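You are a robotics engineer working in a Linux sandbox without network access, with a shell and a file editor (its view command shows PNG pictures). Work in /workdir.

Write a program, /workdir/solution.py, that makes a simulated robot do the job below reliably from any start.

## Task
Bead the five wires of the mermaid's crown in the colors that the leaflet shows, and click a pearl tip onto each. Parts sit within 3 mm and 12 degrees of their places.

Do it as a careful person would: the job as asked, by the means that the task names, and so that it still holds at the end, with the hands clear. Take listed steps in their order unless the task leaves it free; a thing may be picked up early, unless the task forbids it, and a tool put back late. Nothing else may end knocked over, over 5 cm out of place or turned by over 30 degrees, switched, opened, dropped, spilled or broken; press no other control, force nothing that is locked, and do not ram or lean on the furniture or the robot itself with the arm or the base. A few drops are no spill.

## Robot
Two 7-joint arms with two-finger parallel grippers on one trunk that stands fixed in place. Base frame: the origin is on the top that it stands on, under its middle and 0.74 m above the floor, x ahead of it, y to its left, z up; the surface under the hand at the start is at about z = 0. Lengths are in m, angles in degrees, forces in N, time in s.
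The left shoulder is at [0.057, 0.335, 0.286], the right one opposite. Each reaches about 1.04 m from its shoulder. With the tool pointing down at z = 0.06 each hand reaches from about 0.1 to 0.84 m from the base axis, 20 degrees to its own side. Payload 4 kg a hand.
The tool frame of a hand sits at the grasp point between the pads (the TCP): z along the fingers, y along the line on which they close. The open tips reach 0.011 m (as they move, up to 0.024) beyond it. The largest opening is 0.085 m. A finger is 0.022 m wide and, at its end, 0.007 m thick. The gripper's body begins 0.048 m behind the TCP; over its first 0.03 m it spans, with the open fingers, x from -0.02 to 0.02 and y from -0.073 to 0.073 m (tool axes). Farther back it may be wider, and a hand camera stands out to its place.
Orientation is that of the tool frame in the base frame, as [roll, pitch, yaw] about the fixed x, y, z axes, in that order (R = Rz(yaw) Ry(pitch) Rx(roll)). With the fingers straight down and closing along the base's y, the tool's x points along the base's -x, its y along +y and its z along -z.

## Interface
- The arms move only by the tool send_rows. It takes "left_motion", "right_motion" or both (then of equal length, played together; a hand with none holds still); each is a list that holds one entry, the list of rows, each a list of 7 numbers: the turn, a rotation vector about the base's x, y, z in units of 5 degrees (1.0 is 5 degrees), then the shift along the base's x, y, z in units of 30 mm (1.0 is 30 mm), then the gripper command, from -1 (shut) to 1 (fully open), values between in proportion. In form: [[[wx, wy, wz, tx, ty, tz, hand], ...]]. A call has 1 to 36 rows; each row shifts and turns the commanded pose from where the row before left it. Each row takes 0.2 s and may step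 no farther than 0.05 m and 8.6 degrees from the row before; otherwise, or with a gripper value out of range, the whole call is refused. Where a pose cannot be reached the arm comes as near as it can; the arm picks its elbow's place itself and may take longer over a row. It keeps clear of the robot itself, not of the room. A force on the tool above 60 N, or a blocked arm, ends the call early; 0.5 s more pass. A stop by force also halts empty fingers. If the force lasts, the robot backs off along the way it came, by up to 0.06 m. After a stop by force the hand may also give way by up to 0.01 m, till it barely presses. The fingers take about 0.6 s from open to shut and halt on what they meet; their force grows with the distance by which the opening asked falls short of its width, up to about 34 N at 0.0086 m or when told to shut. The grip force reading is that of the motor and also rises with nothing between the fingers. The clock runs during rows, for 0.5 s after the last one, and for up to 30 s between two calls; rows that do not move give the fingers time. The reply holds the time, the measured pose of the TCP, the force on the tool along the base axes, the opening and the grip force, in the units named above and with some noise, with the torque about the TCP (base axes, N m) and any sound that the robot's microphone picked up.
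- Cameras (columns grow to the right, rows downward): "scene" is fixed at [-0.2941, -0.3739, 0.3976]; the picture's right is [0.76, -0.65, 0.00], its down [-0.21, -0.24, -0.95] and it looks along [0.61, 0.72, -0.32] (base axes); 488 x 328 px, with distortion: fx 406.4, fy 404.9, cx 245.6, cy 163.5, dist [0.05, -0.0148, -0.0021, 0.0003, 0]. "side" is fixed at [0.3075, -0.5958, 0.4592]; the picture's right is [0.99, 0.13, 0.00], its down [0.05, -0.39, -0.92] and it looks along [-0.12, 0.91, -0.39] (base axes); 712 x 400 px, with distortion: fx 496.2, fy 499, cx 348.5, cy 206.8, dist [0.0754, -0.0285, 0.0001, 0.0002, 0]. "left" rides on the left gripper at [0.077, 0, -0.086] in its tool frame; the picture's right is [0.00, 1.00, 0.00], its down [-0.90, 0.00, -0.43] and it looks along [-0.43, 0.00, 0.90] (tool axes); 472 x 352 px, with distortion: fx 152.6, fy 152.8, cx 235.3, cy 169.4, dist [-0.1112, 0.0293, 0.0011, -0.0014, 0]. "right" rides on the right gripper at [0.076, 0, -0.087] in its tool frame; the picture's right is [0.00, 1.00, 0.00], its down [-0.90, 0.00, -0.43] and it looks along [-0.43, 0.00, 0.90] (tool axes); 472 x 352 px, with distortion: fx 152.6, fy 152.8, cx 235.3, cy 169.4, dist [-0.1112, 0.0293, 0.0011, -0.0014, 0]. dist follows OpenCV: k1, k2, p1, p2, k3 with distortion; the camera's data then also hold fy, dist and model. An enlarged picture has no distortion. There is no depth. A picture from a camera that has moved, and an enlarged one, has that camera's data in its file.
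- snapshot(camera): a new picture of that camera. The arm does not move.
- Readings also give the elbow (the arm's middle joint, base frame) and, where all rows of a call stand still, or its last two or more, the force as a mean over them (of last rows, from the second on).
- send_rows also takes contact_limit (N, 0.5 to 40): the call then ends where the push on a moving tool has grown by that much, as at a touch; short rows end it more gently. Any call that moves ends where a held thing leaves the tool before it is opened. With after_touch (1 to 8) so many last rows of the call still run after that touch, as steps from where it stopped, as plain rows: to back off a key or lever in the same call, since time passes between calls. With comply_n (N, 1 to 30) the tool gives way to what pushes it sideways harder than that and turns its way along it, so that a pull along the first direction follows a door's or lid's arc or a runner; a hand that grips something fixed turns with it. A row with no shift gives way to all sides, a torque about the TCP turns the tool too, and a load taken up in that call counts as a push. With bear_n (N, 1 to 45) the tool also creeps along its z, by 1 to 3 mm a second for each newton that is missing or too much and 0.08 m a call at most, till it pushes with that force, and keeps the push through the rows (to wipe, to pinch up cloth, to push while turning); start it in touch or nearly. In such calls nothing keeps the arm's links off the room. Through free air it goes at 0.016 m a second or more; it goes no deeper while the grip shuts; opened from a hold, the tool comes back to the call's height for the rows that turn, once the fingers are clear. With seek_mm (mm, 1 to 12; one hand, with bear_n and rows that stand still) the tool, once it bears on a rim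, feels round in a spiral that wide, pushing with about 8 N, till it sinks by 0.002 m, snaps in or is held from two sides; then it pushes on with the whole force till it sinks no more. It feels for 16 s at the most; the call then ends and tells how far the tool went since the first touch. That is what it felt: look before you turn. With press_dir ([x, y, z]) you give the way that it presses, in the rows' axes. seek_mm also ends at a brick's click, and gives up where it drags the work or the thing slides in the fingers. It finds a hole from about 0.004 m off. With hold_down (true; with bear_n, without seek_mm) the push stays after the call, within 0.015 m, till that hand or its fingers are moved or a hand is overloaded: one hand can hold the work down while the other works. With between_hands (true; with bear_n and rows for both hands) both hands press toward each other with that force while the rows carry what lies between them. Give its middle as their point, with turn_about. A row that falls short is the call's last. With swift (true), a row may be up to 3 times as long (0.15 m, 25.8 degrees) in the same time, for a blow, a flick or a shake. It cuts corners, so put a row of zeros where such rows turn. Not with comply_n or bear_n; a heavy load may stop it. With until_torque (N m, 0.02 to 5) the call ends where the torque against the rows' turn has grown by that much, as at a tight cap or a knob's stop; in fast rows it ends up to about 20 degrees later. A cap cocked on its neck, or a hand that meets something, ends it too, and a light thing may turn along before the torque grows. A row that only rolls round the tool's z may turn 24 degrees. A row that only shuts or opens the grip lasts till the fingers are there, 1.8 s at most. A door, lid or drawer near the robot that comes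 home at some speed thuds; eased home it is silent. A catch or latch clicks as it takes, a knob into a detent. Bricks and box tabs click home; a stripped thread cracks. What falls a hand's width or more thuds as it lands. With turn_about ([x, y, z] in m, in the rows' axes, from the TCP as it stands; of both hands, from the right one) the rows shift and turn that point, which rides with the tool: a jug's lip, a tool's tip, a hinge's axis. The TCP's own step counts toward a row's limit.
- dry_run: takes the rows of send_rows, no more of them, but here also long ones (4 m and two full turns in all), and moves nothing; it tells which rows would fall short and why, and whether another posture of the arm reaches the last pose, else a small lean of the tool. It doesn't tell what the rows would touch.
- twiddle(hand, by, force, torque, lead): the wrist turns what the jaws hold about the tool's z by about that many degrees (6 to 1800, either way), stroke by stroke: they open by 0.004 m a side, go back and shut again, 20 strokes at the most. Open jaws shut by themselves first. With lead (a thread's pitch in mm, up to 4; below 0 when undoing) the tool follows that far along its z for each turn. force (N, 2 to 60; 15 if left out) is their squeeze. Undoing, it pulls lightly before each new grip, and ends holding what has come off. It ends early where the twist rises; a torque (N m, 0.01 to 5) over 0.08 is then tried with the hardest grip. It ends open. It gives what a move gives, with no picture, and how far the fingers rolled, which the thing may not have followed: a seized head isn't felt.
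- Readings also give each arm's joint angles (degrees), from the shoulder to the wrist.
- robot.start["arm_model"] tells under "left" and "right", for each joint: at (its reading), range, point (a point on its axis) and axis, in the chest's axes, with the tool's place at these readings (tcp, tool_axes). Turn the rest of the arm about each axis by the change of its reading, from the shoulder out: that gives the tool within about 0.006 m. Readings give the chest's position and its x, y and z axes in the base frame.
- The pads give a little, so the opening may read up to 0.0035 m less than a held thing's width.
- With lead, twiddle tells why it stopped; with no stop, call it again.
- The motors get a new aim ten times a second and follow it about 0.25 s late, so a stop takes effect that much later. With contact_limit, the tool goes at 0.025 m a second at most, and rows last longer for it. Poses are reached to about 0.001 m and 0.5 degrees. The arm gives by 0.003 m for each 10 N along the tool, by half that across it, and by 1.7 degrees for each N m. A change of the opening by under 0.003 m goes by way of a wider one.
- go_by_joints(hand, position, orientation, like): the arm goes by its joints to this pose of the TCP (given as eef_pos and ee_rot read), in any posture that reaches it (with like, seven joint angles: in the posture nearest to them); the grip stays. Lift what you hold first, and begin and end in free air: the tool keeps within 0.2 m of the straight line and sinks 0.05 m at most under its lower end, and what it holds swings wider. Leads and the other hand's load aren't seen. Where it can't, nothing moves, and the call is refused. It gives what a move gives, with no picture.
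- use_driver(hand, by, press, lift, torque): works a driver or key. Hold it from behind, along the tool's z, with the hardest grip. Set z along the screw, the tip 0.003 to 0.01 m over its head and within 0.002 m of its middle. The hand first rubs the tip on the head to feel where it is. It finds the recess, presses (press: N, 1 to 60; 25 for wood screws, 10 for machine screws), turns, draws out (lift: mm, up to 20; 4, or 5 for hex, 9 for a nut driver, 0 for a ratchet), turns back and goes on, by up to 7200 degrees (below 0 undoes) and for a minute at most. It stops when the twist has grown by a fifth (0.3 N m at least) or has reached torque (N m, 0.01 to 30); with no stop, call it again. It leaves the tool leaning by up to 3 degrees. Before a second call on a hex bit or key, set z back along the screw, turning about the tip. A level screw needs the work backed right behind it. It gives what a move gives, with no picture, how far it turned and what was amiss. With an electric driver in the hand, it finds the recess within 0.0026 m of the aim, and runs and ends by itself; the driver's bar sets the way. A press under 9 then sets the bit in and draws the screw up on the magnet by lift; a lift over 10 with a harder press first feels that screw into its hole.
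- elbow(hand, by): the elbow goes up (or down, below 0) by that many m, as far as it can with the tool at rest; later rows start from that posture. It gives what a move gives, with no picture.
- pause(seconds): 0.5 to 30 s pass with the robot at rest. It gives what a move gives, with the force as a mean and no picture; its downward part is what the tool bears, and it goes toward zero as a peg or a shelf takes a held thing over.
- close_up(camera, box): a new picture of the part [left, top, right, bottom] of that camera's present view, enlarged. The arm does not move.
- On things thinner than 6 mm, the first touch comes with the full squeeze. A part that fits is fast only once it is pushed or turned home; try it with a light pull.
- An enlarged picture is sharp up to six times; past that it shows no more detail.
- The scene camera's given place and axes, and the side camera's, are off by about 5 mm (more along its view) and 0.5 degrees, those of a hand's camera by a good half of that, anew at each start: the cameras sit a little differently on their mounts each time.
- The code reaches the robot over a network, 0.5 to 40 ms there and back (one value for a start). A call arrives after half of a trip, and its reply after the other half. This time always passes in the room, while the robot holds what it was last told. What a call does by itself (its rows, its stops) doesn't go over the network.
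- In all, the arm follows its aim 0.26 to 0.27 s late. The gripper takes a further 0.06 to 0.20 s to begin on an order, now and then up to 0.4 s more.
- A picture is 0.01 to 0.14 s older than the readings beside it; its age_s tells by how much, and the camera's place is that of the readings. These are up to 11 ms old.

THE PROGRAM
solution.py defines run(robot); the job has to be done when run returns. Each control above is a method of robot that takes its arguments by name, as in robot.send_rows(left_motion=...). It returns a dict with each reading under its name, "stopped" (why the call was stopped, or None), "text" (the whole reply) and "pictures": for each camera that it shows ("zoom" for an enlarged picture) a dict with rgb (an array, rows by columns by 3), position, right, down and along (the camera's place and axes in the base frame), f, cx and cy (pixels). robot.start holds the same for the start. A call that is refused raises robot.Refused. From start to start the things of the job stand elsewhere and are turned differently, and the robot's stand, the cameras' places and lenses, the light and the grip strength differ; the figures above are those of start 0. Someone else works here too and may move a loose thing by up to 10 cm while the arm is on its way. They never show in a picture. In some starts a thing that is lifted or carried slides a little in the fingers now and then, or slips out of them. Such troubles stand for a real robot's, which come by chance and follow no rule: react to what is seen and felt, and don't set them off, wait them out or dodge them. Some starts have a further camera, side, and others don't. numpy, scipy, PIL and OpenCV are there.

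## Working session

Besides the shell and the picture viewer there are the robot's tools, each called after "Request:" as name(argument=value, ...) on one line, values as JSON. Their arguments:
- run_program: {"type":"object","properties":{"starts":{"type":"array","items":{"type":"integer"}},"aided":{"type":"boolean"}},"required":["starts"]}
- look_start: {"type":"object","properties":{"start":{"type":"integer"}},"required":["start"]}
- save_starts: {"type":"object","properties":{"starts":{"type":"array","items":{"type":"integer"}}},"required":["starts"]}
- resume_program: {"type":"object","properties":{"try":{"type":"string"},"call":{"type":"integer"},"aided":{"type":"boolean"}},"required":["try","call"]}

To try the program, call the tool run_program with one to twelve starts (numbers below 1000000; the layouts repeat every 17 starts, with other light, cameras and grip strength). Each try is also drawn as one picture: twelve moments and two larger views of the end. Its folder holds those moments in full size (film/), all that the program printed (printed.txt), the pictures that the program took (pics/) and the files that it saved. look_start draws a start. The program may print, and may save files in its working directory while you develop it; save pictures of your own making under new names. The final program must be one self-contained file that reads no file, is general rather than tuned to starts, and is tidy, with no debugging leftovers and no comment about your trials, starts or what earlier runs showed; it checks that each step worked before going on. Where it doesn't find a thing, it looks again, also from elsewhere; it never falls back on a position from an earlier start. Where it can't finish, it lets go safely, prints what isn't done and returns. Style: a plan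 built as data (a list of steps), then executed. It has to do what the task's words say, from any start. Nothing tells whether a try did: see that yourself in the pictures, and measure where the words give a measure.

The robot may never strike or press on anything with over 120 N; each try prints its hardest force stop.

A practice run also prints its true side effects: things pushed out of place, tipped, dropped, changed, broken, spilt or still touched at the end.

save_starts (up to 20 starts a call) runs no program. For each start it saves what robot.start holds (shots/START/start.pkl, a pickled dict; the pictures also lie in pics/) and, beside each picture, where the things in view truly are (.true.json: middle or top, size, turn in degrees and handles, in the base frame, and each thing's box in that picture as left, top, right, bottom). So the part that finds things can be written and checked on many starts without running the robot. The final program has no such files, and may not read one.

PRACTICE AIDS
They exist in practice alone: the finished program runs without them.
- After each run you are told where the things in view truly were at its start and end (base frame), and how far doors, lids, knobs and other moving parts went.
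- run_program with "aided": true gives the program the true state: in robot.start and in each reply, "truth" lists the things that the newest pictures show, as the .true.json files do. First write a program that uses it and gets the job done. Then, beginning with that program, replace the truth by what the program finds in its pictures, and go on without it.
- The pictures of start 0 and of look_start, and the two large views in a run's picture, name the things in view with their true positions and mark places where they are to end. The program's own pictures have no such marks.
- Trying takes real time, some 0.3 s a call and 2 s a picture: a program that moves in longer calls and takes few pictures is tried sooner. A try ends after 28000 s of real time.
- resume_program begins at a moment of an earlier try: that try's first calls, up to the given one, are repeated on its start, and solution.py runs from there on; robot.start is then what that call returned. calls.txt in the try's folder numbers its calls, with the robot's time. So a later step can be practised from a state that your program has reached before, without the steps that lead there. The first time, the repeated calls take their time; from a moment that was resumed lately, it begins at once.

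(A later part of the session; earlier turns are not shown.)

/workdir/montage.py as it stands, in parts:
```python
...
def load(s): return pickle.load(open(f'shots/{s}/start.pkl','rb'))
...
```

Request:
run_program(starts=[200,201,202,203,204,205,206,207,208,209,210,211], aided=false)

```text
start 200: the program ran to its end; ended at 806 s after 545 calls; force stops 0; side effects: none; picture: runs/024_start200/film.png
truly, at the start (base frame, m): purple bead middle [0.167, -0.375, 0.007], turned 73.0 degrees; teal bead middle [0.315, 0.256, 0.008], turned 44.0 degrees; yellow bead middle [0.174, -0.296, 0.005], turned 150.0 degrees; purple bead middle [0.358, -0.296, 0.007], turned -89.0 degrees; yellow bead middle [0.514, 0.211, 0.005], turned -132.0 degrees; teal bead middle [0.204, 0.031, 0.008], turned -2.0 degrees; yellow bead middle [0.176, 0.061, 0.005], turned -81.0 degrees; pink bead middle [0.239, 0.057, 0.006], turned 100.0 degrees; teal bead middle [0.304, -0.273, 0.013], turned 169.0 degrees; yellow bead middle [0.316, -0.35, 0.005], turned -42.0 degrees; purple bead middle [0.176, -0.001, 0.007], turned -176.0 degrees; purple bead middle [0.194, 0.271, 0.007], turned -26.0 degrees; pearl tip middle [0.546, 0.197, 0.009], turned 127.0 degrees; pearl tip middle [0.141, -0.016, 0.009], turned -145.0 degrees; pearl tip middle [0.332, 0.082, 0.014], turned 95.0 degrees; pearl tip middle [0.462, -0.358, 0.009], turned 134.0 degrees
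truly, at the end (base frame, m): purple bead middle [0.324, -0.015, 0.047], turned 99.0 degrees; teal bead middle [0.28, -0.088, 0.048], turned -8.0 degrees; yellow bead middle [0.294, -0.027, 0.061], turned 84.0 degrees; purple bead middle [0.293, -0.026, 0.073], turned -62.0 degrees; yellow bead middle [0.276, -0.056, 0.071], turned -89.0 degrees; teal bead middle [0.293, -0.027, 0.048], turned -22.0 degrees; yellow bead middle [0.276, -0.055, 0.045], turned -100.0 degrees; pink bead middle [0.277, -0.056, 0.082], turned 108.0 degrees; teal bead middle [0.276, -0.056, 0.058], turned -164.0 degrees; yellow bead middle [0.281, -0.088, 0.061], turned 29.0 degrees; purple bead middle [0.281, -0.088, 0.073], turned -161.0 degrees; purple bead middle [0.304, -0.111, 0.047], turned -76.0 degrees; pearl tip middle [0.304, -0.112, 0.063], turned 96.0 degrees; pearl tip middle [0.281, -0.089, 0.089], turned -85.0 degrees; pearl tip middle [0.293, -0.027, 0.089], turned 94.0 degrees; pearl tip middle [0.276, -0.056, 0.097], turned 133.0 degrees
Mishap in 'mount a teal bead on wire 3': the teal bead has been moved.
The crown is finished.

start 201: the program ran to its end; ended at 784 s after 513 calls; force stops 0; side effects: none; picture: runs/024_start201/film.png
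truly, at the start (base frame, m): purple bead middle [0.163, -0.332, 0.007], turned -104.0 degrees; teal bead middle [0.316, 0.159, 0.013], turned -79.0 degrees; yellow bead middle [0.174, -0.11, 0.005], turned 166.0 degrees; purple bead middle [0.275, -0.252, 0.012], turned 107.0 degrees; yellow bead middle [0.219, 0.009, 0.005], turned 106.0 degrees; teal bead middle [0.34, 0.286, 0.008], turned -161.0 degrees; yellow bead middle [0.097, -0.138, 0.005], turned -89.0 degrees; pink bead middle [0.125, -0.013, 0.006], turned -141.0 degrees; teal bead middle [0.26, -0.324, 0.013], turned -13.0 degrees; yellow bead middle [0.159, -0.18, 0.005], turned 56.0 degrees; purple bead middle [0.528, 0.166, 0.007], turned -141.0 degrees; purple bead middle [0.45, 0.218, 0.007], turned 168.0 degrees; pearl tip middle [0.221, 0.245, 0.009], turned 75.0 degrees; pearl tip middle [0.152, 0.178, 0.009], turned -87.0 degrees; pearl tip middle [0.157, 0.012, 0.009], turned 127.0 degrees; pearl tip middle [0.28, 0.037, 0.009], turned -41.0 degrees
truly, at the end (base frame, m): purple bead middle [0.32, -0.016, 0.047], turned -146.0 degrees; teal bead middle [0.291, -0.031, 0.048], turned -134.0 degrees; yellow bead middle [0.291, -0.032, 0.061], turned 152.0 degrees; purple bead middle [0.29, -0.032, 0.073], turned 95.0 degrees; yellow bead middle [0.277, -0.06, 0.045], turned 79.0 degrees; teal bead middle [0.284, -0.093, 0.048], turned 153.0 degrees; yellow bead middle [0.277, -0.061, 0.071], turned -122.0 degrees; pink bead middle [0.277, -0.061, 0.082], turned -144.0 degrees; teal bead middle [0.277, -0.06, 0.058], turned -16.0 degrees; yellow bead middle [0.284, -0.093, 0.061], turned 57.0 degrees; purple bead middle [0.311, -0.115, 0.047], turned -167.0 degrees; purple bead middle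 [0.284, -0.093, 0.073], turned 107.0 degrees; pearl tip middle [0.291, -0.031, 0.089], turned 75.0 degrees; pearl tip middle [0.31, -0.114, 0.063], turned -162.0 degrees; pearl tip middle [0.284, -0.094, 0.089], turned 157.0 degrees; pearl tip middle [0.277, -0.061, 0.097], turned -41.0 degrees
Mishap in 'mount a yellow bead on wire 4': the yellow bead has been moved.
The crown is finished.

start 202: the program ran to its end; ended at 825 s after 542 calls; force stops 0; side effects: none; picture: runs/024_start202/film.png
truly, at the start (base frame, m): purple bead middle [0.471, -0.105, 0.007], turned 110.0 degrees; teal bead middle [0.5, 0.501, 0.008], turned -145.0 degrees; yellow bead middle [0.205, 0.268, 0.005], turned 157.0 degrees; purple bead middle [0.161, 0.104, 0.007], turned 40.0 degrees; yellow bead middle [0.233, 0.548, 0.005], turned -38.0 degrees; teal bead middle [0.171, 0.236, 0.008], turned 98.0 degrees; yellow bead middle [0.423, -0.058, 0.005], turned 118.0 degrees; pink bead middle [0.289, 0.283, 0.006], turned 146.0 degrees; teal bead middle [0.315, -0.03, 0.013], turned 122.0 degrees; yellow bead middle [0.066, -0.065, 0.005], turned -163.0 degrees; purple bead middle [0.239, 0.385, 0.007], turned 85.0 degrees; purple bead middle [0.198, 0.476, 0.007], turned -171.0 degrees; pearl tip middle [0.315, 0.541, 0.009], turned -58.0 degrees; pearl tip middle [0.229, 0.327, 0.009], turned 124.0 degrees; pearl tip middle [0.302, 0.373, 0.014], turned -116.0 degrees; pearl tip middle [0.125, 0.18, 0.009], turned -45.0 degrees
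truly, at the end (base frame, m): purple bead middle [0.308, 0.169, 0.047], turned 129.0 degrees; teal bead middle [0.274, 0.222, 0.058], turned -50.0 degrees; yellow bead middle [0.282, 0.189, 0.061], turned 173.0 degrees; purple bead middle [0.318, 0.267, 0.047], turned 28.0 degrees; yellow bead middle [0.275, 0.222, 0.071], turned -36.0 degrees; teal bead middle [0.283, 0.19, 0.048], turned 146.0 degrees; yellow bead middle [0.289, 0.253, 0.061], turned 121.0 degrees; pink bead middle [0.274, 0.222, 0.082], turned 117.0 degrees; teal bead middle [0.289, 0.252, 0.048], turned 128.0 degrees; yellow bead middle [0.275, 0.222, 0.045], turned 156.0 degrees; purple bead middle [0.289, 0.253, 0.073], turned 86.0 degrees; purple bead middle [0.283, 0.19, 0.073], turned -174.0 degrees; pearl tip middle [0.309, 0.169, 0.063], turned -118.0 degrees; pearl tip middle [0.289, 0.252, 0.089], turned 124.0 degrees; pearl tip middle [0.318, 0.267, 0.063], turned -131.0 degrees; pearl tip middle [0.275, 0.222, 0.096], turned -45.0 degrees
Mishap in 'mount a teal bead on wire 3': the teal bead has slipped from the fingertips.
The crown is finished.

start 203: the program ran to its end; ended at 858 s after 564 calls; force stops 0; side effects: none; picture: runs/024_start203/film.png
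truly, at the start (base frame, m): purple bead middle [0.282, -0.073, 0.007], turned -150.0 degrees; teal bead middle [0.313, 0.348, 0.008], turned -146.0 degrees; yellow bead middle [0.224, 0.222, 0.005], turned 130.0 degrees; purple bead middle [0.146, 0.085, 0.007], turned -125.0 degrees; yellow bead middle [0.39, 0.492, 0.01], turned -87.0 degrees; teal bead middle [0.35, 0.513, 0.013], turned 108.0 degrees; yellow bead middle [0.171, 0.241, 0.005], turned -55.0 degrees; pink bead middle [0.126, 0.28, 0.006], turned -140.0 degrees; teal bead middle [0.161, -0.054, 0.008], turned 122.0 degrees; yellow bead middle [0.397, -0.011, 0.01], turned -57.0 degrees; purple bead middle [0.193, 0.176, 0.007], turned 62.0 degrees; purple bead middle [0.41, 0.414, 0.012], turned -83.0 degrees; pearl tip middle [0.217, 0.447, 0.007], turned -88.0 degrees; pearl tip middle [0.487, 0.427, 0.009], turned 154.0 degrees; pearl tip middle [0.228, 0.33, 0.009], turned 28.0 degrees; pearl tip middle [0.323, -0.092, 0.009], turned -76.0 degrees
truly, at the end (base frame, m): purple bead middle [0.331, 0.265, 0.047], turned -160.0 degrees; teal bead middle [0.277, 0.198, 0.048], turned -142.0 degrees; yellow bead middle [0.277, 0.198, 0.061], turned 168.0 degrees; purple bead middle [0.297, 0.173, 0.047], turned -116.0 degrees; yellow bead middle [0.277, 0.231, 0.071], turned -93.0 degrees; teal bead middle [0.277, 0.232, 0.058], turned 132.0 degrees; yellow bead middle [0.299, 0.258, 0.061], turned -27.0 degrees; pink bead middle [0.278, 0.231, 0.082], turned -147.0 degrees; teal bead middle [0.299, 0.258, 0.048], turned 101.0 degrees; yellow bead middle [0.277, 0.231, 0.045], turned -50.0 degrees; purple bead middle [0.298, 0.258, 0.073], turned 64.0 degrees; purple bead middle [0.277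, 0.2, 0.073], turned -165.0 degrees; pearl tip middle [0.277, 0.199, 0.089], turned -144.0 degrees; pearl tip middle [0.278, 0.232, 0.097], turned 148.0 degrees; pearl tip middle [0.331, 0.265, 0.063], turned 13.0 degrees; pearl tip middle [0.299, 0.258, 0.089], turned -73.0 degrees
The crown is finished.

start 204: the program ran to its end; ended at 765 s after 512 calls; force stops 0; side effects: none; picture: runs/024_start204/film.png
truly, at the start (base frame, m): purple bead middle [0.123, 0.171, 0.007], turned -155.0 degrees; teal bead middle [0.179, 0.345, 0.008], turned -61.0 degrees; yellow bead middle [0.385, 0.347, 0.01], turned -146.0 degrees; purple bead middle [0.223, -0.004, 0.012], turned -174.0 degrees; yellow bead middle [0.234, 0.24, 0.005], turned -87.0 degrees; teal bead middle [0.515, 0.497, 0.008], turned 123.0 degrees; yellow bead middle [0.3, 0.31, 0.005], turned 43.0 degrees; pink bead middle [0.192, -0.071, 0.006], turned 51.0 degrees; teal bead middle [0.398, -0.053, 0.013], turned 89.0 degrees; yellow bead middle [0.185, 0.129, 0.005], turned -8.0 degrees; purple bead middle [0.476, 0.448, 0.012], turned 124.0 degrees; purple bead middle [0.448, 0.43, 0.012], turned 74.0 degrees; pearl tip middle [0.482, 0.403, 0.009], turned -170.0 degrees; pearl tip middle [0.21, 0.173, 0.009], turned -125.0 degrees; pearl tip middle [0.355, 0.011, 0.014], turned 128.0 degrees; pearl tip middle [0.203, 0.071, 0.007], turned -74.0 degrees
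truly, at the end (base frame, m): purple bead middle [0.325, 0.269, 0.047], turned -157.0 degrees; teal bead middle [0.281, 0.195, 0.048], turned 24.0 degrees; yellow bead middle [0.277, 0.228, 0.071], turned -118.0 degrees; purple bead middle [0.305, 0.171, 0.047], turned -130.0 degrees; yellow bead middle [0.294, 0.256, 0.061], turned -59.0 degrees; teal bead middle [0.278, 0.227, 0.058], turned 135.0 degrees; yellow bead middle [0.282, 0.195, 0.061], turned 39.0 degrees; pink bead middle [0.278, 0.227, 0.082], turned 49.0 degrees; teal bead middle [0.294, 0.256, 0.048], turned 87.0 degrees; yellow bead middle [0.277, 0.228, 0.045], turned -10.0 degrees; purple bead middle [0.281, 0.195, 0.073], turned 31.0 degrees; purple bead middle [0.294, 0.256, 0.073], turned 57.0 degrees; pearl tip middle [0.294, 0.256, 0.089], turned 175.0 degrees; pearl tip middle [0.277, 0.227, 0.096], turned -126.0 degrees; pearl tip middle [0.325, 0.268, 0.063], turned -168.0 degrees; pearl tip middle [0.281, 0.194, 0.089], turned -148.0 degrees
The crown is finished.

start 205: the program ran to its end; ended at 768 s after 499 calls; force stops 0; side effects: none; picture: runs/024_start205/film.png
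truly, at the start (base frame, m): purple bead middle [0.391, -0.032, 0.012], turned 116.0 degrees; teal bead middle [0.361, 0.5, 0.008], turned -7.0 degrees; yellow bead middle [0.284, -0.071, 0.005], turned -103.0 degrees; purple bead middle [0.178, -0.051, 0.007], turned -81.0 degrees; yellow bead middle [0.196, 0.341, 0.005], turned 178.0 degrees; teal bead middle [0.479, 0.529, 0.008], turned -144.0 degrees; yellow bead middle [0.373, 0.324, 0.008], turned 154.0 degrees; pink bead middle [0.262, 0.012, 0.011], turned -56.0 degrees; teal bead middle [0.164, 0.198, 0.008], turned 175.0 degrees; yellow bead middle [0.116, 0.17, 0.005], turned -34.0 degrees; purple bead middle [0.427, 0.399, 0.012], turned -28.0 degrees; purple bead middle [0.21, 0.286, 0.007], turned -142.0 degrees; pearl tip middle [0.344, 0.571, 0.009], turned -17.0 degrees; pearl tip middle [0.403, 0.497, 0.009], turned -49.0 degrees; pearl tip middle [0.286, 0.329, 0.009], turned -55.0 degrees; pearl tip middle [0.143, 0.121, 0.009], turned -165.0 degrees
truly, at the end (base frame, m): purple bead middle [0.294, 0.256, 0.073], turned 115.0 degrees; teal bead middle [0.277, 0.228, 0.058], turned 68.0 degrees; yellow bead middle [0.277, 0.228, 0.045], turned -89.0 degrees; purple bead middle [0.325, 0.269, 0.047], turned -82.0 degrees; yellow bead middle [0.281, 0.195, 0.061], turned -153.0 degrees; teal bead middle [0.281, 0.195, 0.048], turned 140.0 degrees; yellow bead middle [0.277, 0.228, 0.071], turned 134.0 degrees; pink bead middle [0.277, 0.227, 0.082], turned -56.0 degrees; teal bead middle [0.294, 0.256, 0.048], turned 177.0 degrees; yellow bead middle [0.295, 0.256, 0.061], turned -36.0 degrees; purple bead middle [0.281, 0.194, 0.073], turned -85.0 degrees; purple bead middle [0.304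, 0.171, 0.047], turned -97.0 degrees; pearl tip middle [0.305, 0.171, 0.063], turned -77.0 degrees; pearl tip middle [0.281, 0.195, 0.089], turned -138.0 degrees; pearl tip middle [0.294, 0.256, 0.089], turned -54.0 degrees; pearl tip middle [0.277, 0.228, 0.096], turned -164.0 degrees
Mishap in 'mount a purple bead on wire 1': the purple bead has been moved.
The crown is finished.

start 206: the program ran to its end; ended at 790 s after 540 calls; force stops 0; side effects: none; picture: runs/024_start206/film.png
truly, at the start (base frame, m): purple bead middle [0.125, -0.11, 0.007], turned 52.0 degrees; teal bead middle [0.509, 0.505, 0.008], turned -95.0 degrees; yellow bead middle [0.461, -0.103, 0.005], turned 30.0 degrees; purple bead middle [0.345, -0.052, 0.012], turned 95.0 degrees; yellow bead middle [0.173, 0.397, 0.005], turned -42.0 degrees; teal bead middle [0.152, 0.177, 0.008], turned -73.0 degrees; yellow bead middle [0.088, 0.035, 0.005], turned 72.0 degrees; pink bead middle [0.371, -0.021, 0.011], turned -29.0 degrees; teal bead middle [0.14, 0.027, 0.008], turned 122.0 degrees; yellow bead middle [0.17, 0.122, 0.005], turned -117.0 degrees; purple bead middle [0.204, 0.424, 0.007], turned 117.0 degrees; purple bead middle [0.267, 0.576, 0.007], turned -148.0 degrees; pearl tip middle [0.17, 0.491, 0.009], turned -68.0 degrees; pearl tip middle [0.145, 0.364, 0.009], turned 32.0 degrees; pearl tip middle [0.445, 0.449, 0.014], turned -71.0 degrees; pearl tip middle [0.145, -0.055, 0.009], turned -90.0 degrees
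truly, at the end (base frame, m): purple bead middle [0.315, 0.266, 0.047], turned 34.0 degrees; teal bead middle [0.275, 0.218, 0.058], turned -70.0 degrees; yellow bead middle [0.275, 0.218, 0.071], turned 43.0 degrees; purple bead middle [0.311, 0.167, 0.047], turned 167.0 degrees; yellow bead middle [0.284, 0.187, 0.061], turned -77.0 degrees; teal bead middle [0.283, 0.187, 0.048], turned -49.0 degrees; yellow bead middle [0.275, 0.218, 0.045], turned 69.0 degrees; pink bead middle [0.274, 0.219, 0.082], turned -15.0 degrees; teal bead middle [0.287, 0.25, 0.048], turned 130.0 degrees; yellow bead middle [0.287, 0.25, 0.061], turned -106.0 degrees; purple bead middle [0.287, 0.25, 0.073], turned 131.0 degrees; purple bead middle [0.285, 0.187, 0.073], turned 132.0 degrees; pearl tip middle [0.275, 0.219, 0.096], turned -107.0 degrees; pearl tip middle [0.287, 0.25, 0.089], turned 31.0 degrees; pearl tip middle [0.316, 0.266, 0.067], turned -87.0 degrees; pearl tip middle [0.311, 0.167, 0.063], turned -46.0 degrees
Mishap in 'mount a pearl tip on wire 3': the pearl tip has slipped from the fingertips.
The crown is finished.

start 207: the program ran to its end; ended at 682 s after 471 calls; force stops 0; side effects: none; picture: runs/024_start207/film.png
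truly, at the start (base frame, m): purple bead middle [0.123, 0.029, 0.007], turned -140.0 degrees; teal bead middle [0.237, 0.302, 0.008], turned -67.0 degrees; yellow bead middle [0.216, 0.221, 0.005], turned -156.0 degrees; purple bead middle [0.49, -0.12, 0.007], turned 135.0 degrees; yellow bead middle [0.296, 0.403, 0.007], turned -136.0 degrees; teal bead middle [0.187, 0.127, 0.008], turned 87.0 degrees; yellow bead middle [0.186, 0.048, 0.005], turned -95.0 degrees; pink bead middle [0.429, -0.13, 0.006], turned -37.0 degrees; teal bead middle [0.27, 0.358, 0.008], turned -23.0 degrees; yellow bead middle [0.306, 0.239, 0.005], turned -37.0 degrees; purple bead middle [0.436, 0.354, 0.012], turned 89.0 degrees; purple bead middle [0.481, 0.522, 0.007], turned -125.0 degrees; pearl tip middle [0.417, 0.444, 0.014], turned 128.0 degrees; pearl tip middle [0.326, 0.314, 0.014], turned 81.0 degrees; pearl tip middle [0.554, 0.432, 0.009], turned 36.0 degrees; pearl tip middle [0.143, -0.002, 0.009], turned -131.0 degrees
truly, at the end (base frame, m): purple bead middle [0.359, 0.233, 0.047], turned -97.0 degrees; teal bead middle [0.328, 0.219, 0.048], turned -99.0 degrees; yellow bead middle [0.312, 0.19, 0.045], turned -157.0 degrees; purple bead middle [0.34, 0.135, 0.047], turned 163.0 degrees; yellow bead middle [0.311, 0.191, 0.071], turned 172.0 degrees; teal bead middle [0.317, 0.158, 0.048], turned 85.0 degrees; yellow bead middle [0.328, 0.22, 0.061], turned -95.0 degrees; pink bead middle [0.312, 0.191, 0.082], turned 9.0 degrees; teal bead middle [0.312, 0.191, 0.058], turned -25.0 degrees; yellow bead middle [0.316, 0.157, 0.061], turned -85.0 degrees; purple bead middle [0.328, 0.22, 0.073], turned 73.0 degrees; purple bead middle [0.316, 0.158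, 0.073], turned 171.0 degrees; pearl tip middle [0.359, 0.232, 0.063], turned 99.0 degrees; pearl tip middle [0.328, 0.22, 0.089], turned 83.0 degrees; pearl tip middle [0.312, 0.191, 0.096], turned -8.0 degrees; pearl tip middle [0.316, 0.158, 0.089], turned -160.0 degrees
The crown is finished.

start 208: the program ran to its end; ended at 707 s after 489 calls; force stops 0; side effects: none; picture: runs/024_start208/film.png
truly, at the start (base frame, m): purple bead middle [0.2, -0.155, 0.007], turned -53.0 degrees; teal bead middle [0.458, 0.249, 0.008], turned -137.0 degrees; yellow bead middle [0.37, -0.38, 0.005], turned -69.0 degrees; yellow bead middle [0.136, 0.073, 0.005], turned -65.0 degrees; teal bead middle [0.253, 0.014, 0.008], turned 95.0 degrees; yellow bead middle [0.182, -0.071, 0.005], turned 40.0 degrees; pink bead middle [0.178, -0.006, 0.006], turned 28.0 degrees; teal bead middle [0.151, -0.109, 0.008], turned 154.0 degrees; yellow bead middle [0.097, -0.114, 0.005], turned 129.0 degrees; purple bead middle [0.45, 0.175, 0.012], turned 134.0 degrees; purple bead middle [0.242, 0.211, 0.007], turned -146.0 degrees; pearl tip middle [0.49, 0.223, 0.009], turned -94.0 degrees; pearl tip middle [0.211, 0.263, 0.009], turned 46.0 degrees; pearl tip middle [0.334, 0.229, 0.009], turned 28.0 degrees; pearl tip middle [0.137, -0.156, 0.009], turned 90.0 degrees; pearl tip middle [0.13, -0.03, 0.009], turned -115.0 degrees
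truly, at the end (base frame, m): purple bead middle [0.291, -0.031, 0.073], turned -54.0 degrees; teal bead middle [0.278, -0.06, 0.058], turned 133.0 degrees; yellow bead middle [0.277, -0.061, 0.071], turned -70.0 degrees; purple bead middle [0.322, -0.016, 0.047], turned 29.0 degrees; yellow bead middle [0.284, -0.093, 0.061], turned -69.0 degrees; teal bead middle [0.284, -0.093, 0.048], turned 95.0 degrees; yellow bead middle [0.292, -0.031, 0.061], turned 40.0 degrees; pink bead middle [0.277, -0.06, 0.082], turned 26.0 degrees; teal bead middle [0.292, -0.031, 0.048], turned 140.0 degrees; yellow bead middle [0.278, -0.06, 0.045], turned 115.0 degrees; purple bead middle [0.284, -0.093, 0.073], turned 150.0 degrees; purple bead middle [0.31, -0.115, 0.047], turned -166.0 degrees; pearl tip middle [0.292, -0.031, 0.089], turned -93.0 degrees; pearl tip middle [0.284, -0.093, 0.089], turned 78.0 degrees; pearl tip middle [0.277, -0.061, 0.097], turned 7.0 degrees; pearl tip middle [0.322, -0.016, 0.063], turned 165.0 degrees
The crown is finished.

start 209: the program ran to its end; ended at 696 s after 484 calls; force stops 0; side effects: none; picture: runs/024_start209/film.png
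truly, at the start (base frame, m): purple bead middle [0.361, -0.287, 0.012], turned 173.0 degrees; teal bead middle [0.38, 0.055, 0.013], turned -84.0 degrees; yellow bead middle [0.131, -0.2, 0.005], turned 103.0 degrees; purple bead middle [0.112, -0.133, 0.007], turned -21.0 degrees; yellow bead middle [0.176, 0.176, 0.005], turned 95.0 degrees; teal bead middle [0.336, 0.266, 0.008], turned 23.0 degrees; yellow bead middle [0.162, -0.053, 0.005], turned 154.0 degrees; pink bead middle [0.243, 0.017, 0.006], turned 52.0 degrees; teal bead middle [0.174, 0.025, 0.008], turned -150.0 degrees; yellow bead middle [0.312, -0.381, 0.005], turned 84.0 degrees; purple bead middle [0.236, 0.22, 0.007], turned 48.0 degrees; purple bead middle [0.209, 0.041, 0.007], turned 98.0 degrees; pearl tip middle [0.34, 0.163, 0.014], turned 52.0 degrees; pearl tip middle [0.447, 0.178, 0.014], turned -106.0 degrees; pearl tip middle [0.166, 0.093, 0.009], turned -29.0 degrees; pearl tip middle [0.206, -0.13, 0.009], turned -77.0 degrees
truly, at the end (base frame, m): purple bead middle [0.282, -0.089, 0.073], turned -118.0 degrees; teal bead middle [0.277, -0.056, 0.058], turned -87.0 degrees; yellow bead middle [0.282, -0.089, 0.061], turned 53.0 degrees; purple bead middle [0.324, -0.015, 0.047], turned -38.0 degrees; yellow bead middle [0.294, -0.028, 0.061], turned 92.0 degrees; teal bead middle [0.282, -0.089, 0.048], turned -25.0 degrees; yellow bead middle [0.277, -0.056, 0.071], turned 149.0 degrees; pink bead middle [0.278, -0.056, 0.082], turned 34.0 degrees; teal bead middle [0.294, -0.027, 0.048], turned -153.0 degrees; yellow bead middle [0.278, -0.056, 0.045], turned 80.0 degrees; purple bead middle [0.294, -0.027, 0.073], turned 45.0 degrees; purple bead middle [0.306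, -0.112, 0.047], turned 95.0 degrees; pearl tip middle [0.324, -0.015, 0.063], turned 52.0 degrees; pearl tip middle [0.294, -0.028, 0.089], turned -108.0 degrees; pearl tip middle [0.282, -0.089, 0.089], turned -13.0 degrees; pearl tip middle [0.277, -0.056, 0.096], turned -63.0 degrees
The crown is finished.

start 210: the program ran to its end; ended at 876 s after 570 calls; force stops 0; side effects: none; picture: runs/024_start210/film.png
truly, at the start (base frame, m): purple bead middle [0.158, -0.057, 0.007], turned -90.0 degrees; teal bead middle [0.414, 0.397, 0.013], turned -117.0 degrees; yellow bead middle [0.23, 0.202, 0.005], turned 52.0 degrees; purple bead middle [0.14, 0.105, 0.007], turned -104.0 degrees; yellow bead middle [0.107, 0.499, 0.005], turned 68.0 degrees; teal bead middle [0.469, 0.415, 0.013], turned 125.0 degrees; yellow bead middle [0.191, 0.162, 0.005], turned -16.0 degrees; pink bead middle [0.161, 0.317, 0.006], turned -3.0 degrees; teal bead middle [0.385, -0.107, 0.008], turned -85.0 degrees; yellow bead middle [0.114, -0.032, 0.005], turned -141.0 degrees; purple bead middle [0.212, 0.318, 0.007], turned 92.0 degrees; purple bead middle [0.244, 0.289, 0.007], turned 53.0 degrees; pearl tip middle [0.1, 0.201, 0.009], turned 95.0 degrees; pearl tip middle [0.207, 0.511, 0.009], turned 153.0 degrees; pearl tip middle [0.424, 0.554, 0.009], turned 78.0 degrees; pearl tip middle [0.381, -0.06, 0.014], turned -77.0 degrees
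truly, at the end (base frame, m): purple bead middle [0.326, 0.266, 0.047], turned -109.0 degrees; teal bead middle [0.282, 0.193, 0.048], turned 165.0 degrees; yellow bead middle [0.295, 0.254, 0.061], turned 88.0 degrees; purple bead middle [0.305, 0.168, 0.047], turned -106.0 degrees; yellow bead middle [0.279, 0.226, 0.071], turned 51.0 degrees; teal bead middle [0.279, 0.226, 0.058], turned 141.0 degrees; yellow bead middle [0.282, 0.193, 0.061], turned -15.0 degrees; pink bead middle [0.278, 0.226, 0.082], turned 6.0 degrees; teal bead middle [0.294, 0.253, 0.048], turned -73.0 degrees; yellow bead middle [0.279, 0.226, 0.045], turned -97.0 degrees; purple bead middle [0.296, 0.254, 0.073], turned 89.0 degrees; purple bead middle [0.282, 0.192, 0.073], turned 37.0 degrees; pearl tip middle [0.278, 0.226, 0.097], turned 57.0 degrees; pearl tip middle [0.305, 0.169, 0.063], turned 78.0 degrees; pearl tip middle [0.282, 0.192, 0.088], turned -27.0 degrees; pearl tip middle [0.326, 0.266, 0.063], turned -80.0 degrees
Mishap in 'mount a pearl tip on wire 2': the pearl tip has slipped from the fingertips.
The crown is finished.

start 211: the program ran to its end; ended at 912 s after 565 calls; force stops 0; side effects: none; picture: runs/024_start211/film.png
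truly, at the start (base frame, m): purple bead middle [0.253, -0.358, 0.007], turned 146.0 degrees; teal bead middle [0.215, 0.053, 0.008], turned 149.0 degrees; yellow bead middle [0.188, 0.005, 0.005], turned 48.0 degrees; purple bead middle [0.148, -0.015, 0.007], turned 84.0 degrees; yellow bead middle [0.524, 0.214, 0.005], turned 128.0 degrees; teal bead middle [0.305, 0.035, 0.008], turned 162.0 degrees; yellow bead middle [0.178, -0.048, 0.005], turned -20.0 degrees; pink bead middle [0.137, -0.348, 0.006], turned 155.0 degrees; teal bead middle [0.13, -0.06, 0.008], turned -4.0 degrees; yellow bead middle [0.319, -0.299, 0.01], turned -164.0 degrees; purple bead middle [0.129, 0.16, 0.007], turned 179.0 degrees; purple bead middle [0.122, -0.14, 0.007], turned 95.0 degrees; pearl tip middle [0.102, 0.044, 0.009], turned 126.0 degrees; pearl tip middle [0.242, 0.017, 0.009], turned -30.0 degrees; pearl tip middle [0.362, 0.034, 0.007], turned 173.0 degrees; pearl tip middle [0.443, -0.326, 0.009], turned 143.0 degrees
truly, at the end (base frame, m): purple bead middle [0.323, -0.015, 0.047], turned -170.0 degrees; teal bead middle [0.293, -0.027, 0.048], turned 102.0 degrees; yellow bead middle [0.292, -0.027, 0.061], turned 44.0 degrees; purple bead middle [0.28, -0.089, 0.073], turned 81.0 degrees; yellow bead middle [0.276, -0.056, 0.071], turned 35.0 degrees; teal bead middle [0.276, -0.056, 0.058], turned 36.0 degrees; yellow bead middle [0.276, -0.056, 0.045], turned -54.0 degrees; pink bead middle [0.275, -0.056, 0.082], turned 108.0 degrees; teal bead middle [0.28, -0.089, 0.048], turned -6.0 degrees; yellow bead middle [0.28, -0.089, 0.061], turned -108.0 degrees; purple bead middle [0.305, -0.112, 0.047], turned 129.0 degrees; purple bead middle [0.292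, -0.027, 0.073], turned 93.0 degrees; pearl tip middle [0.292, -0.028, 0.089], turned 124.0 degrees; pearl tip middle [0.276, -0.057, 0.096], turned -46.0 degrees; pearl tip middle [0.305, -0.112, 0.063], turned 132.0 degrees; pearl tip middle [0.281, -0.089, 0.089], turned 171.0 degrees
The crown is finished.
```

```bash
cd /workdir && ls runs/024_start206 runs/024_start206/film; ls runs/024_start206/pics | wc -l; tail -135 runs/024_start206/calls.txt | cut -c1-200
```

```text
runs/024_start206:
calls.txt
film
film.png
pics
printed.txt
solution.py

runs/024_start206/film:
00_0s.png
01_33s.png
02_58s.png
03_97s.png
04_141s.png
05_184s.png
06_258s.png
07_320s.png
08_454s.png
09_623s.png
10_694s.png
11_790s.png
320
406 589.3 s close_up
407 591.5 s send_rows
408 594.2 s send_rows
409 597.3 s send_rows
410 598.7 s send_rows
411 598.7 s close_up
412 601.8 s send_rows
413 601.9 s close_up
414 602.1 s close_up
415 604.5 s send_rows
416 607.6 s send_rows
417 610.1 s send_rows
418 611.7 s send_rows
419 613.4 s send_rows
420 615.1 s dry_run
421 618.3 s send_rows
422 618.3 s close_up
423 618.4 s dry_run
424 621.2 s send_rows
425 621.2 s close_up
426 623.0 s dry_run
427 625.8 s send_rows
428 625.8 s close_up
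429 629.0 s send_rows
430 630.3 s send_rows
431 632.1 s send_rows
432 632.1 s close_up
433 632.3 s dry_run
434 635.1 s send_rows
435 635.1 s close_up
436 635.2 s close_up
437 637.2 s send_rows
438 640.6 s send_rows
439 642.1 s send_rows
440 643.9 s send_rows
441 644.7 s dry_run
442 647.4 s send_rows
443 647.4 s close_up
444 647.6 s dry_run
445 650.7 s send_rows
446 650.7 s close_up
447 651.5 s dry_run
448 653.5 s send_rows
449 653.5 s close_up
450 656.5 s send_rows
451 658.1 s send_rows
452 659.8 s send_rows
453 659.9 s close_up
454 660.3 s dry_run
455 663.3 s send_rows
456 665.0 s send_rows
457 665.2 s dry_run
458 667.9 s send_rows
459 669.3 s send_rows
460 671.0 s send_rows
461 673.7 s send_rows
462 675.1 s send_rows
463 676.6 s send_rows
464 678.4 s send_rows
465 678.5 s dry_run
466 681.2 s send_rows
467 681.2 s close_up
468 682.2 s close_up
469 682.7 s dry_run
470 685.1 s send_rows
471 685.1 s close_up
472 686.4 s close_up
473 687.6 s dry_run
474 690.3 s send_rows
475 690.4 s close_up
476 690.5 s dry_run
477 693.6 s send_rows
478 693.7 s close_up
479 694.5 s dry_run
480 696.9 s send_rows
481 696.9 s close_up
482 700.2 s send_rows
483 701.6 s send_rows
484 703.1 s send_rows
485 704.9 s send_rows
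486 705.0 s close_up
487 705.3 s dry_run
488 708.7 s send_rows
489 708.7 s close_up
490 708.9 s close_up
491 711.0 s send_rows
492 714.4 s send_rows
493 716.1 s send_rows
494 717.9 s send_rows
495 718.9 s dry_run
496 722.8 s send_rows
497 722.9 s dry_run
498 728.1 s send_rows
499 728.1 s close_up
500 728.2 s dry_run
501 731.8 s send_rows
502 731.8 s close_up
503 732.5 s dry_run
504 734.7 s send_rows
505 734.7 s close_up
506 737.9 s send_rows
507 739.4 s send_rows
508 741.2 s send_rows
509 741.2 s close_up
510 741.5 s dry_run
511 746.2 s send_rows
512 746.3 s close_up
513 746.5 s close_up
514 748.4 s send_rows
515 752.2 s send_rows
516 753.5 s send_rows
517 755.3 s send_rows
518 755.8 s dry_run
519 759.4 s send_rows
520 759.4 s close_up
521 759.5 s dry_run
522 762.0 s send_rows
523 762.0 s close_up
524 762.6 s dry_run
525 765.2 s send_rows
526 765.2 s close_up
527 768.2 s send_rows
528 769.8 s send_rows
529 771.5 s send_rows
530 771.5 s close_up
531 771.8 s dry_run
532 775.5 s send_rows
533 775.6 s close_up
534 775.7 s close_up
535 777.6 s send_rows
536 781.1 s send_rows
537 782.9 s send_rows
538 784.7 s send_rows
539 784.8 s dry_run
540 789.7 s send_rows
```

View /workdir/runs/024_start206/film.png

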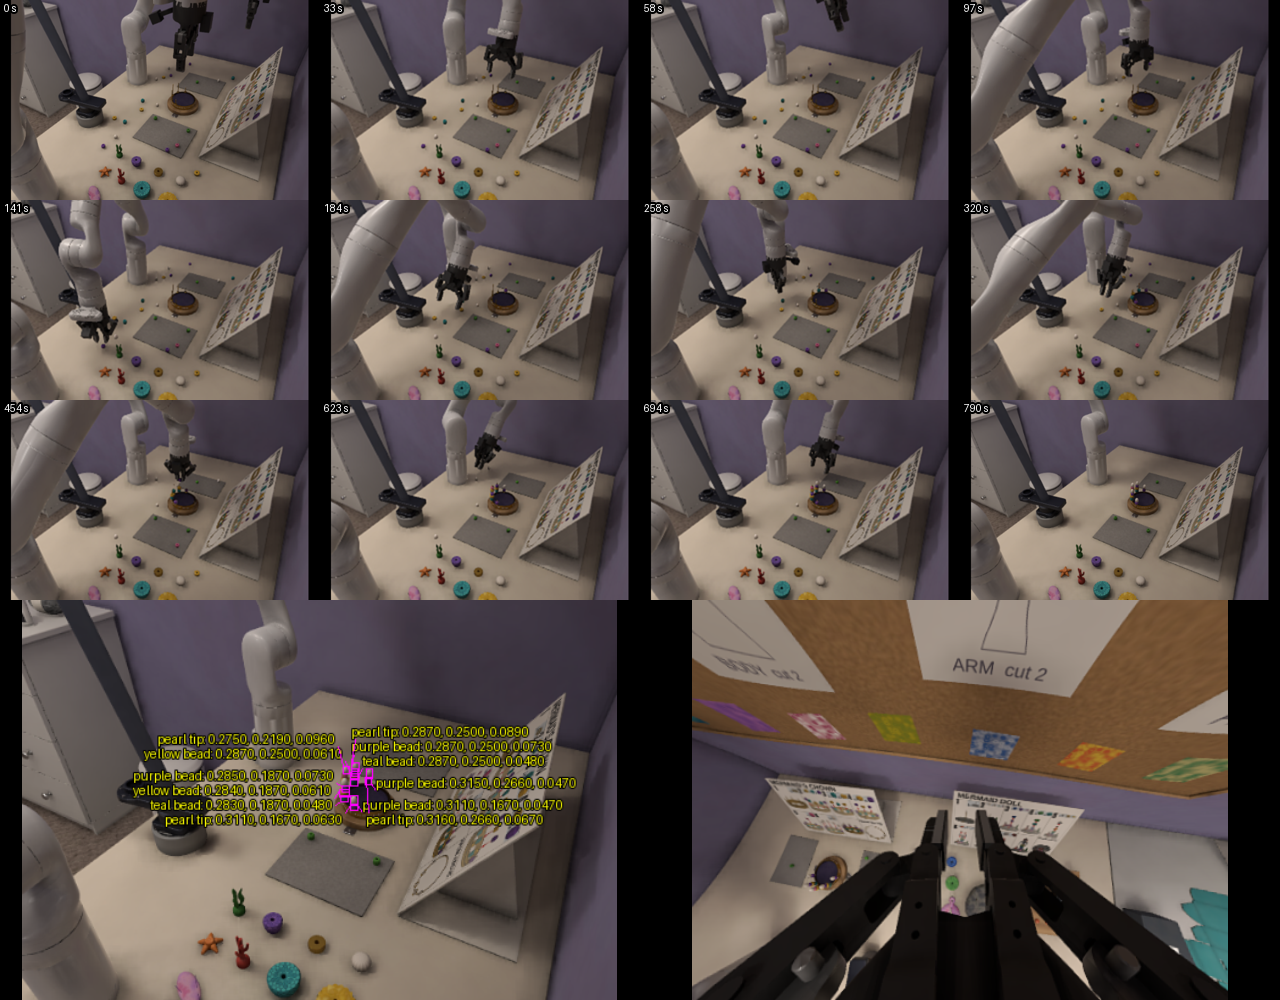

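```bash
cd /workdir && cat > solution.py <<'E'
def run(robot):
    print(robot.start["text"][:1500])
    r = robot.snapshot(camera="left")
    for t in r.get("truth", []):
        if "pearl" in str(t): print(str(t)[:160])
E
sed -n 400,420p runs/024_start206/calls.txt; cat dev.py | head -80; cat spy.py
```

```text
400 584.0 s send_rows
401 585.8 s send_rows
402 585.8 s close_up
403 586.1 s dry_run
404 589.0 s send_rows
405 589.0 s close_up
406 589.3 s close_up
407 591.5 s send_rows
408 594.2 s send_rows
409 597.3 s send_rows
410 598.7 s send_rows
411 598.7 s close_up
412 601.8 s send_rows
413 601.9 s close_up
414 602.1 s close_up
415 604.5 s send_rows
416 607.6 s send_rows
417 610.1 s send_rows
418 611.7 s send_rows
419 613.4 s send_rows
420 615.1 s dry_run


# ---- development harness
import pickle as _pk, time as _tm, traceback as _tb, sys as _sys, re as _re
_out=None
def log(*a):
    print(*[np.round(x,4) if isinstance(x,(np.ndarray,float,tuple)) else x for x in a],file=_out or _sys.stdout,flush=True)
class _Proxy:
    def __init__(s,robot):
        s._r=robot; s.start=robot.start; s.Refused=robot.Refused; s._f=open('calls.pkl','wb'); _pk.dump(('start',{},dict(robot.start)),s._f); s.n=0; s.t=0; s.last=robot.start; s._truth={}
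    def __getattr__(s,name):
        def call(**k):
            try: r=getattr(s._r,name)(**k)
            except s.Refused as e: log(f'[{s.n}] REFUSED',name,str(e)[:250]); raise
            _pk.dump((name,k,dict(r)),s._f); s._f.flush(); s.n+=1; s.t=r.get('time_s',s.t)
            if 'left_eef_pos' in r and name!='dry_run': s.last=r
            if r.get('truth') and name in('close_up','snapshot'):
                T=r['truth']
                T=T if isinstance(T,list) else T.get('things',[])
                s._truth={i:t for i,t in enumerate(T) if isinstance(t,dict) and 'centre' in t}
            if r.get('stopped') and 'as much as was asked' not in r['stopped']: log(f'[{s.n}] STOP',r['stopped'])
            for m in _re.findall(r'heard[^\n]*',r.get('text','')): log(f'[{s.n}]',m)
            if name=='elbow': log(f'[{s.n}] ELBOW',k)
            if name=='dry_run' and 'fall short' in r['text']: log(f'[{s.n}] DRY',r['text'][:250].replace('\n',' '))
            return r
        return call
def _wrap(fn):
    def run(robot):
        global _out,ROBOT
        _out=open('out.txt','w'); ROBOT=_Proxy(robot); t=_tm.time()
        try: fn(ROBOT)
        except Exception: _tb.print_exc(file=_out); print('CRASH',_tb.format_exc()[-300:])
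        import resource
        log('END calls',ROBOT.n,'sim',ROBOT.t,'wall',_tm.time()-t,'cpu',_tm.process_time(),'MB',resource.getrusage(0).ru_maxrss//1024)
    return run

# ---- development logging
def _truths():
    return getattr(ROBOT,'_truth',{})
def _near_truth(p):
    best=None
    for t in _truths().values():
        d=np.array(t['centre'])-p
        if best is None or np.linalg.norm(d)<np.linalg.norm(best[1]): best=(t,d)
    return '' if best is None else f"truth {best[0].get('name')} err {np.round(-best[1]*1e3,1)}"
def _P(p): return '(%.3f %.3f %.3f y%.0f p%.0f)'%tuple(p)
def _spy(cls,name,before=None,after=None):
    f=getattr(cls,name) if cls else globals()[name]
    def g(*a,**k):
        if before: log(f'[{ROBOT.n} {ROBOT.t:.0f}s]',name,before(*a,**k))
        try: r=f(*a,**k)
        except Exception as e:
            if not getattr(e,'_seen',0): e._seen=1; log(f'[{ROBOT.n} {ROBOT.t:.0f}s] !!',name,repr(e))
            raise
        if after:
            try: s=after(r,*a)
            except Exception as e: s='logfail '+repr(e)
            if s: log(f'[{ROBOT.n} {ROBOT.t:.0f}s]   ',name,s)
        return r
    if cls: setattr(cls,name,g)
    else: globals()[name]=g
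def _arm(a):
    w=a.elbow_for(a.pose); q=ROBOT.last.get(a.side+'_joint angles')
    return f"{a.side[0]} {_P(a.pose)} elbow {-1 if w is None else np.linalg.norm(w-a.elbow)*1e3:.0f} q{[int(x) for x in q]}"
def _H(h): return f"{h.kind.name} at {np.round(h.middle*1e3,1)} ax {np.round(h.axis,2)} s{h.score:.2f}"
for _n in ('raise_arms','find_crown','read_leaflet','survey_table','recover'): _spy(Job,_n,lambda *a:'')
_spy(Job,'mount',lambda s,w,k:f'======== {k.name} wire {w}')
_spy(Job,'travel',None,lambda r,s,a,g,*x:('' if r else 'NO ROUTE '+_P(g)+' from ')+_arm(a))
_spy(None,'measure_crown',None,lambda r,*a:f'{np.round(r.frame.origin*1e3,1)} az {bearing(r.frame.axes[:,0]):.1f} s{r.score:.2f} mount {np.round(r.mount_change*[1e3,1e3,1e3,1,1,1],2)}')
_spy(Job,'survey',None,lambda r,s,*p:str(sorted(x.kind.name[:2] for x in s.room.parts)))
_spy(None,'read_pattern',None,lambda r,*a:str(r and [(w,k.name[:2]) for w,k in r]))
_spy(None,'measure_part',None,lambda r,v,g:f'{len(v)} views {_H(r)} tilt {r.tilt:.0f} moved {np.round((r.middle-g.middle)*1e3,1)} {_near_truth(r.middle)}')
_spy(None,'measure_held',None,lambda r,v,t,h:f'{_H(r)} change {np.round((r.middle-h.middle)*1e3,1)} {_near_truth(t.outer(r.middle))}')
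_spy(Job,'take_first',None,lambda r,s,m,p:'' if p.startswith('look') else f'{p}: cost {r.cost:.2f} {_P(r.pose)} w{r.width*1e3:.0f} wire={r.onto_wire}')
_spy(Arm,'feel_towards',None,lambda r,a,g,l,*x:f"lim {l} touch {r} off {np.round((a.pose.tcp-g.tcp)*1e3,1)} F{ROBOT.last.get(a.side+'_wrist_force')} {'SNAP' if a.heard_click else ''}")
_spy(Arm,'set_width',None,lambda r,a,w:f'{w*1e3:.1f} -> {a.opening*1e3:.1f}')
_spy(Job,'sits_on',None,lambda r,*a:str(r))
_spy(Job,'fetch'); _spy(Job,'bring'); _spy(Job,'put_on',None,lambda r,s,m,w,p:f'{r} probe {p*1e3}'); _spy(Job,'put_aside',lambda *a:''); _spy(Job,'check_hold'); Job.check_hold=staticmethod(Job.check_hold); _spy(Job,'deliver')
_spy(Arm,'swing_to',None,lambda r,a,p:f'{_arm(a)} want {[int(x) for x in a.posture(p)]}')
_fit=fit
def fit(*a,**k):
    global _LF
    _LF=_fit(*a,**k); return _LF
def _tc(r,v,c,st):
    f=_LF.frame; pts=f.outer(crown_outline(f.inner(v.camera.origin),st)[0]); sh=v.sample(v.open,v.project(pts)[None]).mean()
    return f"{'ok' if r.score>.4 else 'UNCLEAR'} z{c.origin[2]*1e3:.0f} {np.round(f.origin[:2]*1e3,1)} az {bearing(f.axes[:,0]):.1f} shown {sh:.2f} rel {_LF.score/sh:.2f} moved {np.round((f.origin-c.origin)[:2]*1e3,1)} {wrap(bearing(f.axes[:,0])-bearing(c.axes[:,0])):.1f}"
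_spy(None,'track_crown',None,_tc); _spy(Job,'inspect'); _spy(Job,'press_home',lambda *a:''); _spy(Job,'close_on'); Job.close_on=staticmethod(Job.close_on)
_settle_part=settle_part
def settle_part(views,guess,shifts,leeway):
    r=_settle_part(views,guess,shifts,leeway)
    if leeway[0]==0.5*MM: log('        seen',_H(r),'off',np.round((r.middle-guess.middle)*1e3,1),_near_truth(r.middle))
    return r
_spy(Job,'draw_off',None,lambda r,*a:str(r))
_spy(Job,'check_place')
run=_wrap(run)
```

Request:
resume_program(try="024_start206", call=417, aided=true)

```text
start 206: the program ran to its end; ended at 603 s after 1 calls; force stops 0; side effects: cr beada is still touched; cr tip is still touched; picture: runs/025_start206/film.png
truly, at the start (base frame, m): purple bead middle [0.125, -0.11, 0.007], turned 52.0 degrees; teal bead middle [0.509, 0.505, 0.008], turned -95.0 degrees; yellow bead middle [0.461, -0.103, 0.005], turned 30.0 degrees; purple bead middle [0.345, -0.052, 0.012], turned 95.0 degrees; yellow bead middle [0.173, 0.397, 0.005], turned -42.0 degrees; teal bead middle [0.152, 0.177, 0.008], turned -73.0 degrees; yellow bead middle [0.088, 0.035, 0.005], turned 72.0 degrees; pink bead middle [0.371, -0.021, 0.011], turned -29.0 degrees; teal bead middle [0.14, 0.027, 0.008], turned 122.0 degrees; yellow bead middle [0.17, 0.122, 0.005], turned -117.0 degrees; purple bead middle [0.204, 0.424, 0.007], turned 117.0 degrees; purple bead middle [0.267, 0.576, 0.007], turned -148.0 degrees; pearl tip middle [0.17, 0.491, 0.009], turned -68.0 degrees; pearl tip middle [0.145, 0.364, 0.009], turned 32.0 degrees; pearl tip middle [0.445, 0.449, 0.014], turned -71.0 degrees; pearl tip middle [0.145, -0.055, 0.009], turned -90.0 degrees
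truly, at the end (base frame, m): purple bead middle [0.319, 0.267, 0.047], turned 23.0 degrees; teal bead middle [0.295, 0.222, 0.042], turned 28.0 degrees; yellow bead middle [0.461, -0.103, 0.005], turned 30.0 degrees; purple bead middle [0.306, 0.169, 0.047], turned 155.0 degrees; yellow bead middle [0.173, 0.397, 0.005], turned -42.0 degrees; teal bead middle [0.281, 0.19, 0.048], turned -54.0 degrees; yellow bead middle [0.275, 0.223, 0.045], turned 62.0 degrees; pink bead middle [0.275, 0.222, 0.056], turned -20.0 degrees; teal bead middle [0.289, 0.252, 0.048], turned 153.0 degrees; yellow bead middle [0.17, 0.122, 0.005], turned -117.0 degrees; purple bead middle [0.204, 0.424, 0.007], turned 117.0 degrees; purple bead middle [0.281, 0.19, 0.063], turned 127.0 degrees; pearl tip middle [0.17, 0.491, 0.009], turned -68.0 degrees; pearl tip middle [0.145, 0.364, 0.009], turned 32.0 degrees; pearl tip middle [0.32, 0.267, 0.063], turned -86.0 degrees; pearl tip middle [0.145, -0.055, 0.009], turned -90.0 degrees
time_s: 602.6
left_eef_pos: [0.3195, 0.267, 0.0748]
left_ee_rot: [-180.0, 1.1, 14.9]
left_wrist_force: [0.0, -0.2, 1.6]
left_ft_torque: [-0.01, -0.01, 0.01]
left_opening: 0.0133
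left_grasp_force: 26.6
left_joint angles: [9.7, 21.9, -3.9, 136.4, 2.4, 22.6, -30.5]
left_elbow: [0.2155, 0.3085, 0.6763]
right_eef_pos: [0.4176, -0.3317, 0.691]
right_ee_rot: [-179.4, -44.7, -0.1]
right_wrist_force: [0.0, 0.5, -0.5]
right_ft_torque: [0.0, -0.04, 0.01]
right_opening: 0.0249
right_grasp_force: 0.1
right_joint angles: [19.3, -13.1, 11.0, 59.7, 7.3, 88.6, -4.7]
right_elbow: [-0.0284, -0.3681, 0.6959]
left joints allow a turn about the tool's z of: [280.0, -230.0]
chest position: [0.0, 0.0, 0.2858]
chest axes: [[1.0, 0.0, 0.0], [0.0, 1.0, 0.0], [0.0, 0.0, 1.0]]
stopped in row 10 (left hand): the force on the tool changed by as much as was asked; the commanded pose now lies on the row's line, as far along as the tool got
{'name': 'pearl tip', 'centre': [0.17, 0.491, 0.009], 'size': [0.014, 0.014, 0.018], 'yaw': -68.0, 'tilt': 0, 'foot_top_z': [0.0, 0.018]}
{'name': 'pearl tip', 'centre': [0.145, 0.364, 0.009], 'size': [0.014, 0.014, 0.018], 'yaw': 32.0, 'tilt': 0, 'foot_top_z': [0.0, 0.018]}
{'name': 'pearl tip', 'centre': [0.32, 0.267, 0.063], 'size': [0.014, 0.014, 0.018], 'yaw': -86.0, 'tilt': 2, 'foot_top_z': [0.054, 0.072]}
{'name': 'pearl tip', 'centre': [0.145, -0.055, 0.009], 'size': [0.014, 0.014, 0.018], 'yaw': -90.0, 'tilt': 0, 'foot_top_z': [0.0, 0.018]}
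```

```bash
cd /workdir && cp core.py solution.py; ls runs/024_start206/pics | grep png | tail -50 | tr '\n' ' '; cat runs/024_start206/printed.txt | head; ls runs/024_start206/pics | tail -2; cat runs/024_start206/pics/$(ls runs/024_start206/pics | grep json | tail -1) | head -c 600
```

```text
401_zoom.png 407_zoom.png 413_zoom.png 416_zoom.png 419_zoom.png 423_zoom.png 426_zoom.png 427_zoom.png 433_zoom.png 436_zoom.png 441_zoom.png 444_zoom.png 448_zoom.png 451_zoom.png 452_zoom.png 458_zoom.png 460_zoom.png 461_zoom.png 469_zoom.png 472_zoom.png 476_zoom.png 480_zoom.png 483_zoom.png 484_zoom.png 491_zoom.png 494_zoom.png 497_zoom.png 502_zoom.png 516_zoom.png 517_zoom.png 520_zoom.png 521_zoom.png 524_zoom.png 528_zoom.png 531_zoom.png 536_zoom.png 539_zoom.png 540_zoom.png 549_zoom.png 553_zoom.png 556_zoom.png 560_zoom.png 563_zoom.png 564_zoom.png 571_zoom.png 574_zoom.png 577_zoom.png 582_zoom.png 585_zoom.png 586_zoom.png Mishap in 'mount a pearl tip on wire 3': the pearl tip has slipped from the fingertips.
The crown is finished.
586_zoom.json
586_zoom.png
{"position": [0.2739, 0.2349, 0.1904], "right": [0.8661, 0.4998, 0.0025], "down": [0.4561, -0.7925, 0.4049], "along": [0.2044, -0.3496, -0.9143], "f": 434.9, "cx": 234.5, "cy": 123.2, "age_s": 0.14}
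```

```bash
cd /workdir && python - <<'E'
import cv2,numpy as np,json
d='runs/024_start206/pics/'
ims=[]
for n in (448,451,452,458,460,461,484,521,540):
    im=cv2.imread(d+f'{n}_zoom.png'); j=json.load(open(d+f'{n}_zoom.json')); print(n,im.shape,j['position'],j['f'])
    im=cv2.resize(im,(472,352)); im=np.clip(im*1.5,0,255).astype(np.uint8); cv2.putText(im,str(n),(5,20),0,0.7,(0,255,255),2); ims.append(im)
cv2.imwrite('/tmp/m.png',np.vstack([np.hstack(ims[i:i+3]) for i in (0,3,6)]))
E
```

```text
448 (351, 472, 3) [0.5102, 0.4859, 0.1473] 891.8
451 (351, 472, 3) [0.3968, 0.2879, 0.1912] 890.2
452 (351, 472, 3) [0.3968, 0.2879, 0.1912] 433.8
458 (351, 472, 3) [0.3994, 0.283, 0.1715] 433.5
460 (351, 472, 3) [0.3997, 0.2835, 0.1908] 890.2
461 (351, 472, 3) [0.3998, 0.2835, 0.1909] 433.5
484 (351, 472, 3) [0.4013, 0.2812, 0.1492] 435.8
521 (351, 472, 3) [0.3339, 0.3554, 0.4374] 635.1
540 (351, 472, 3) [0.366, 0.2422, 0.2075] 437.6
```

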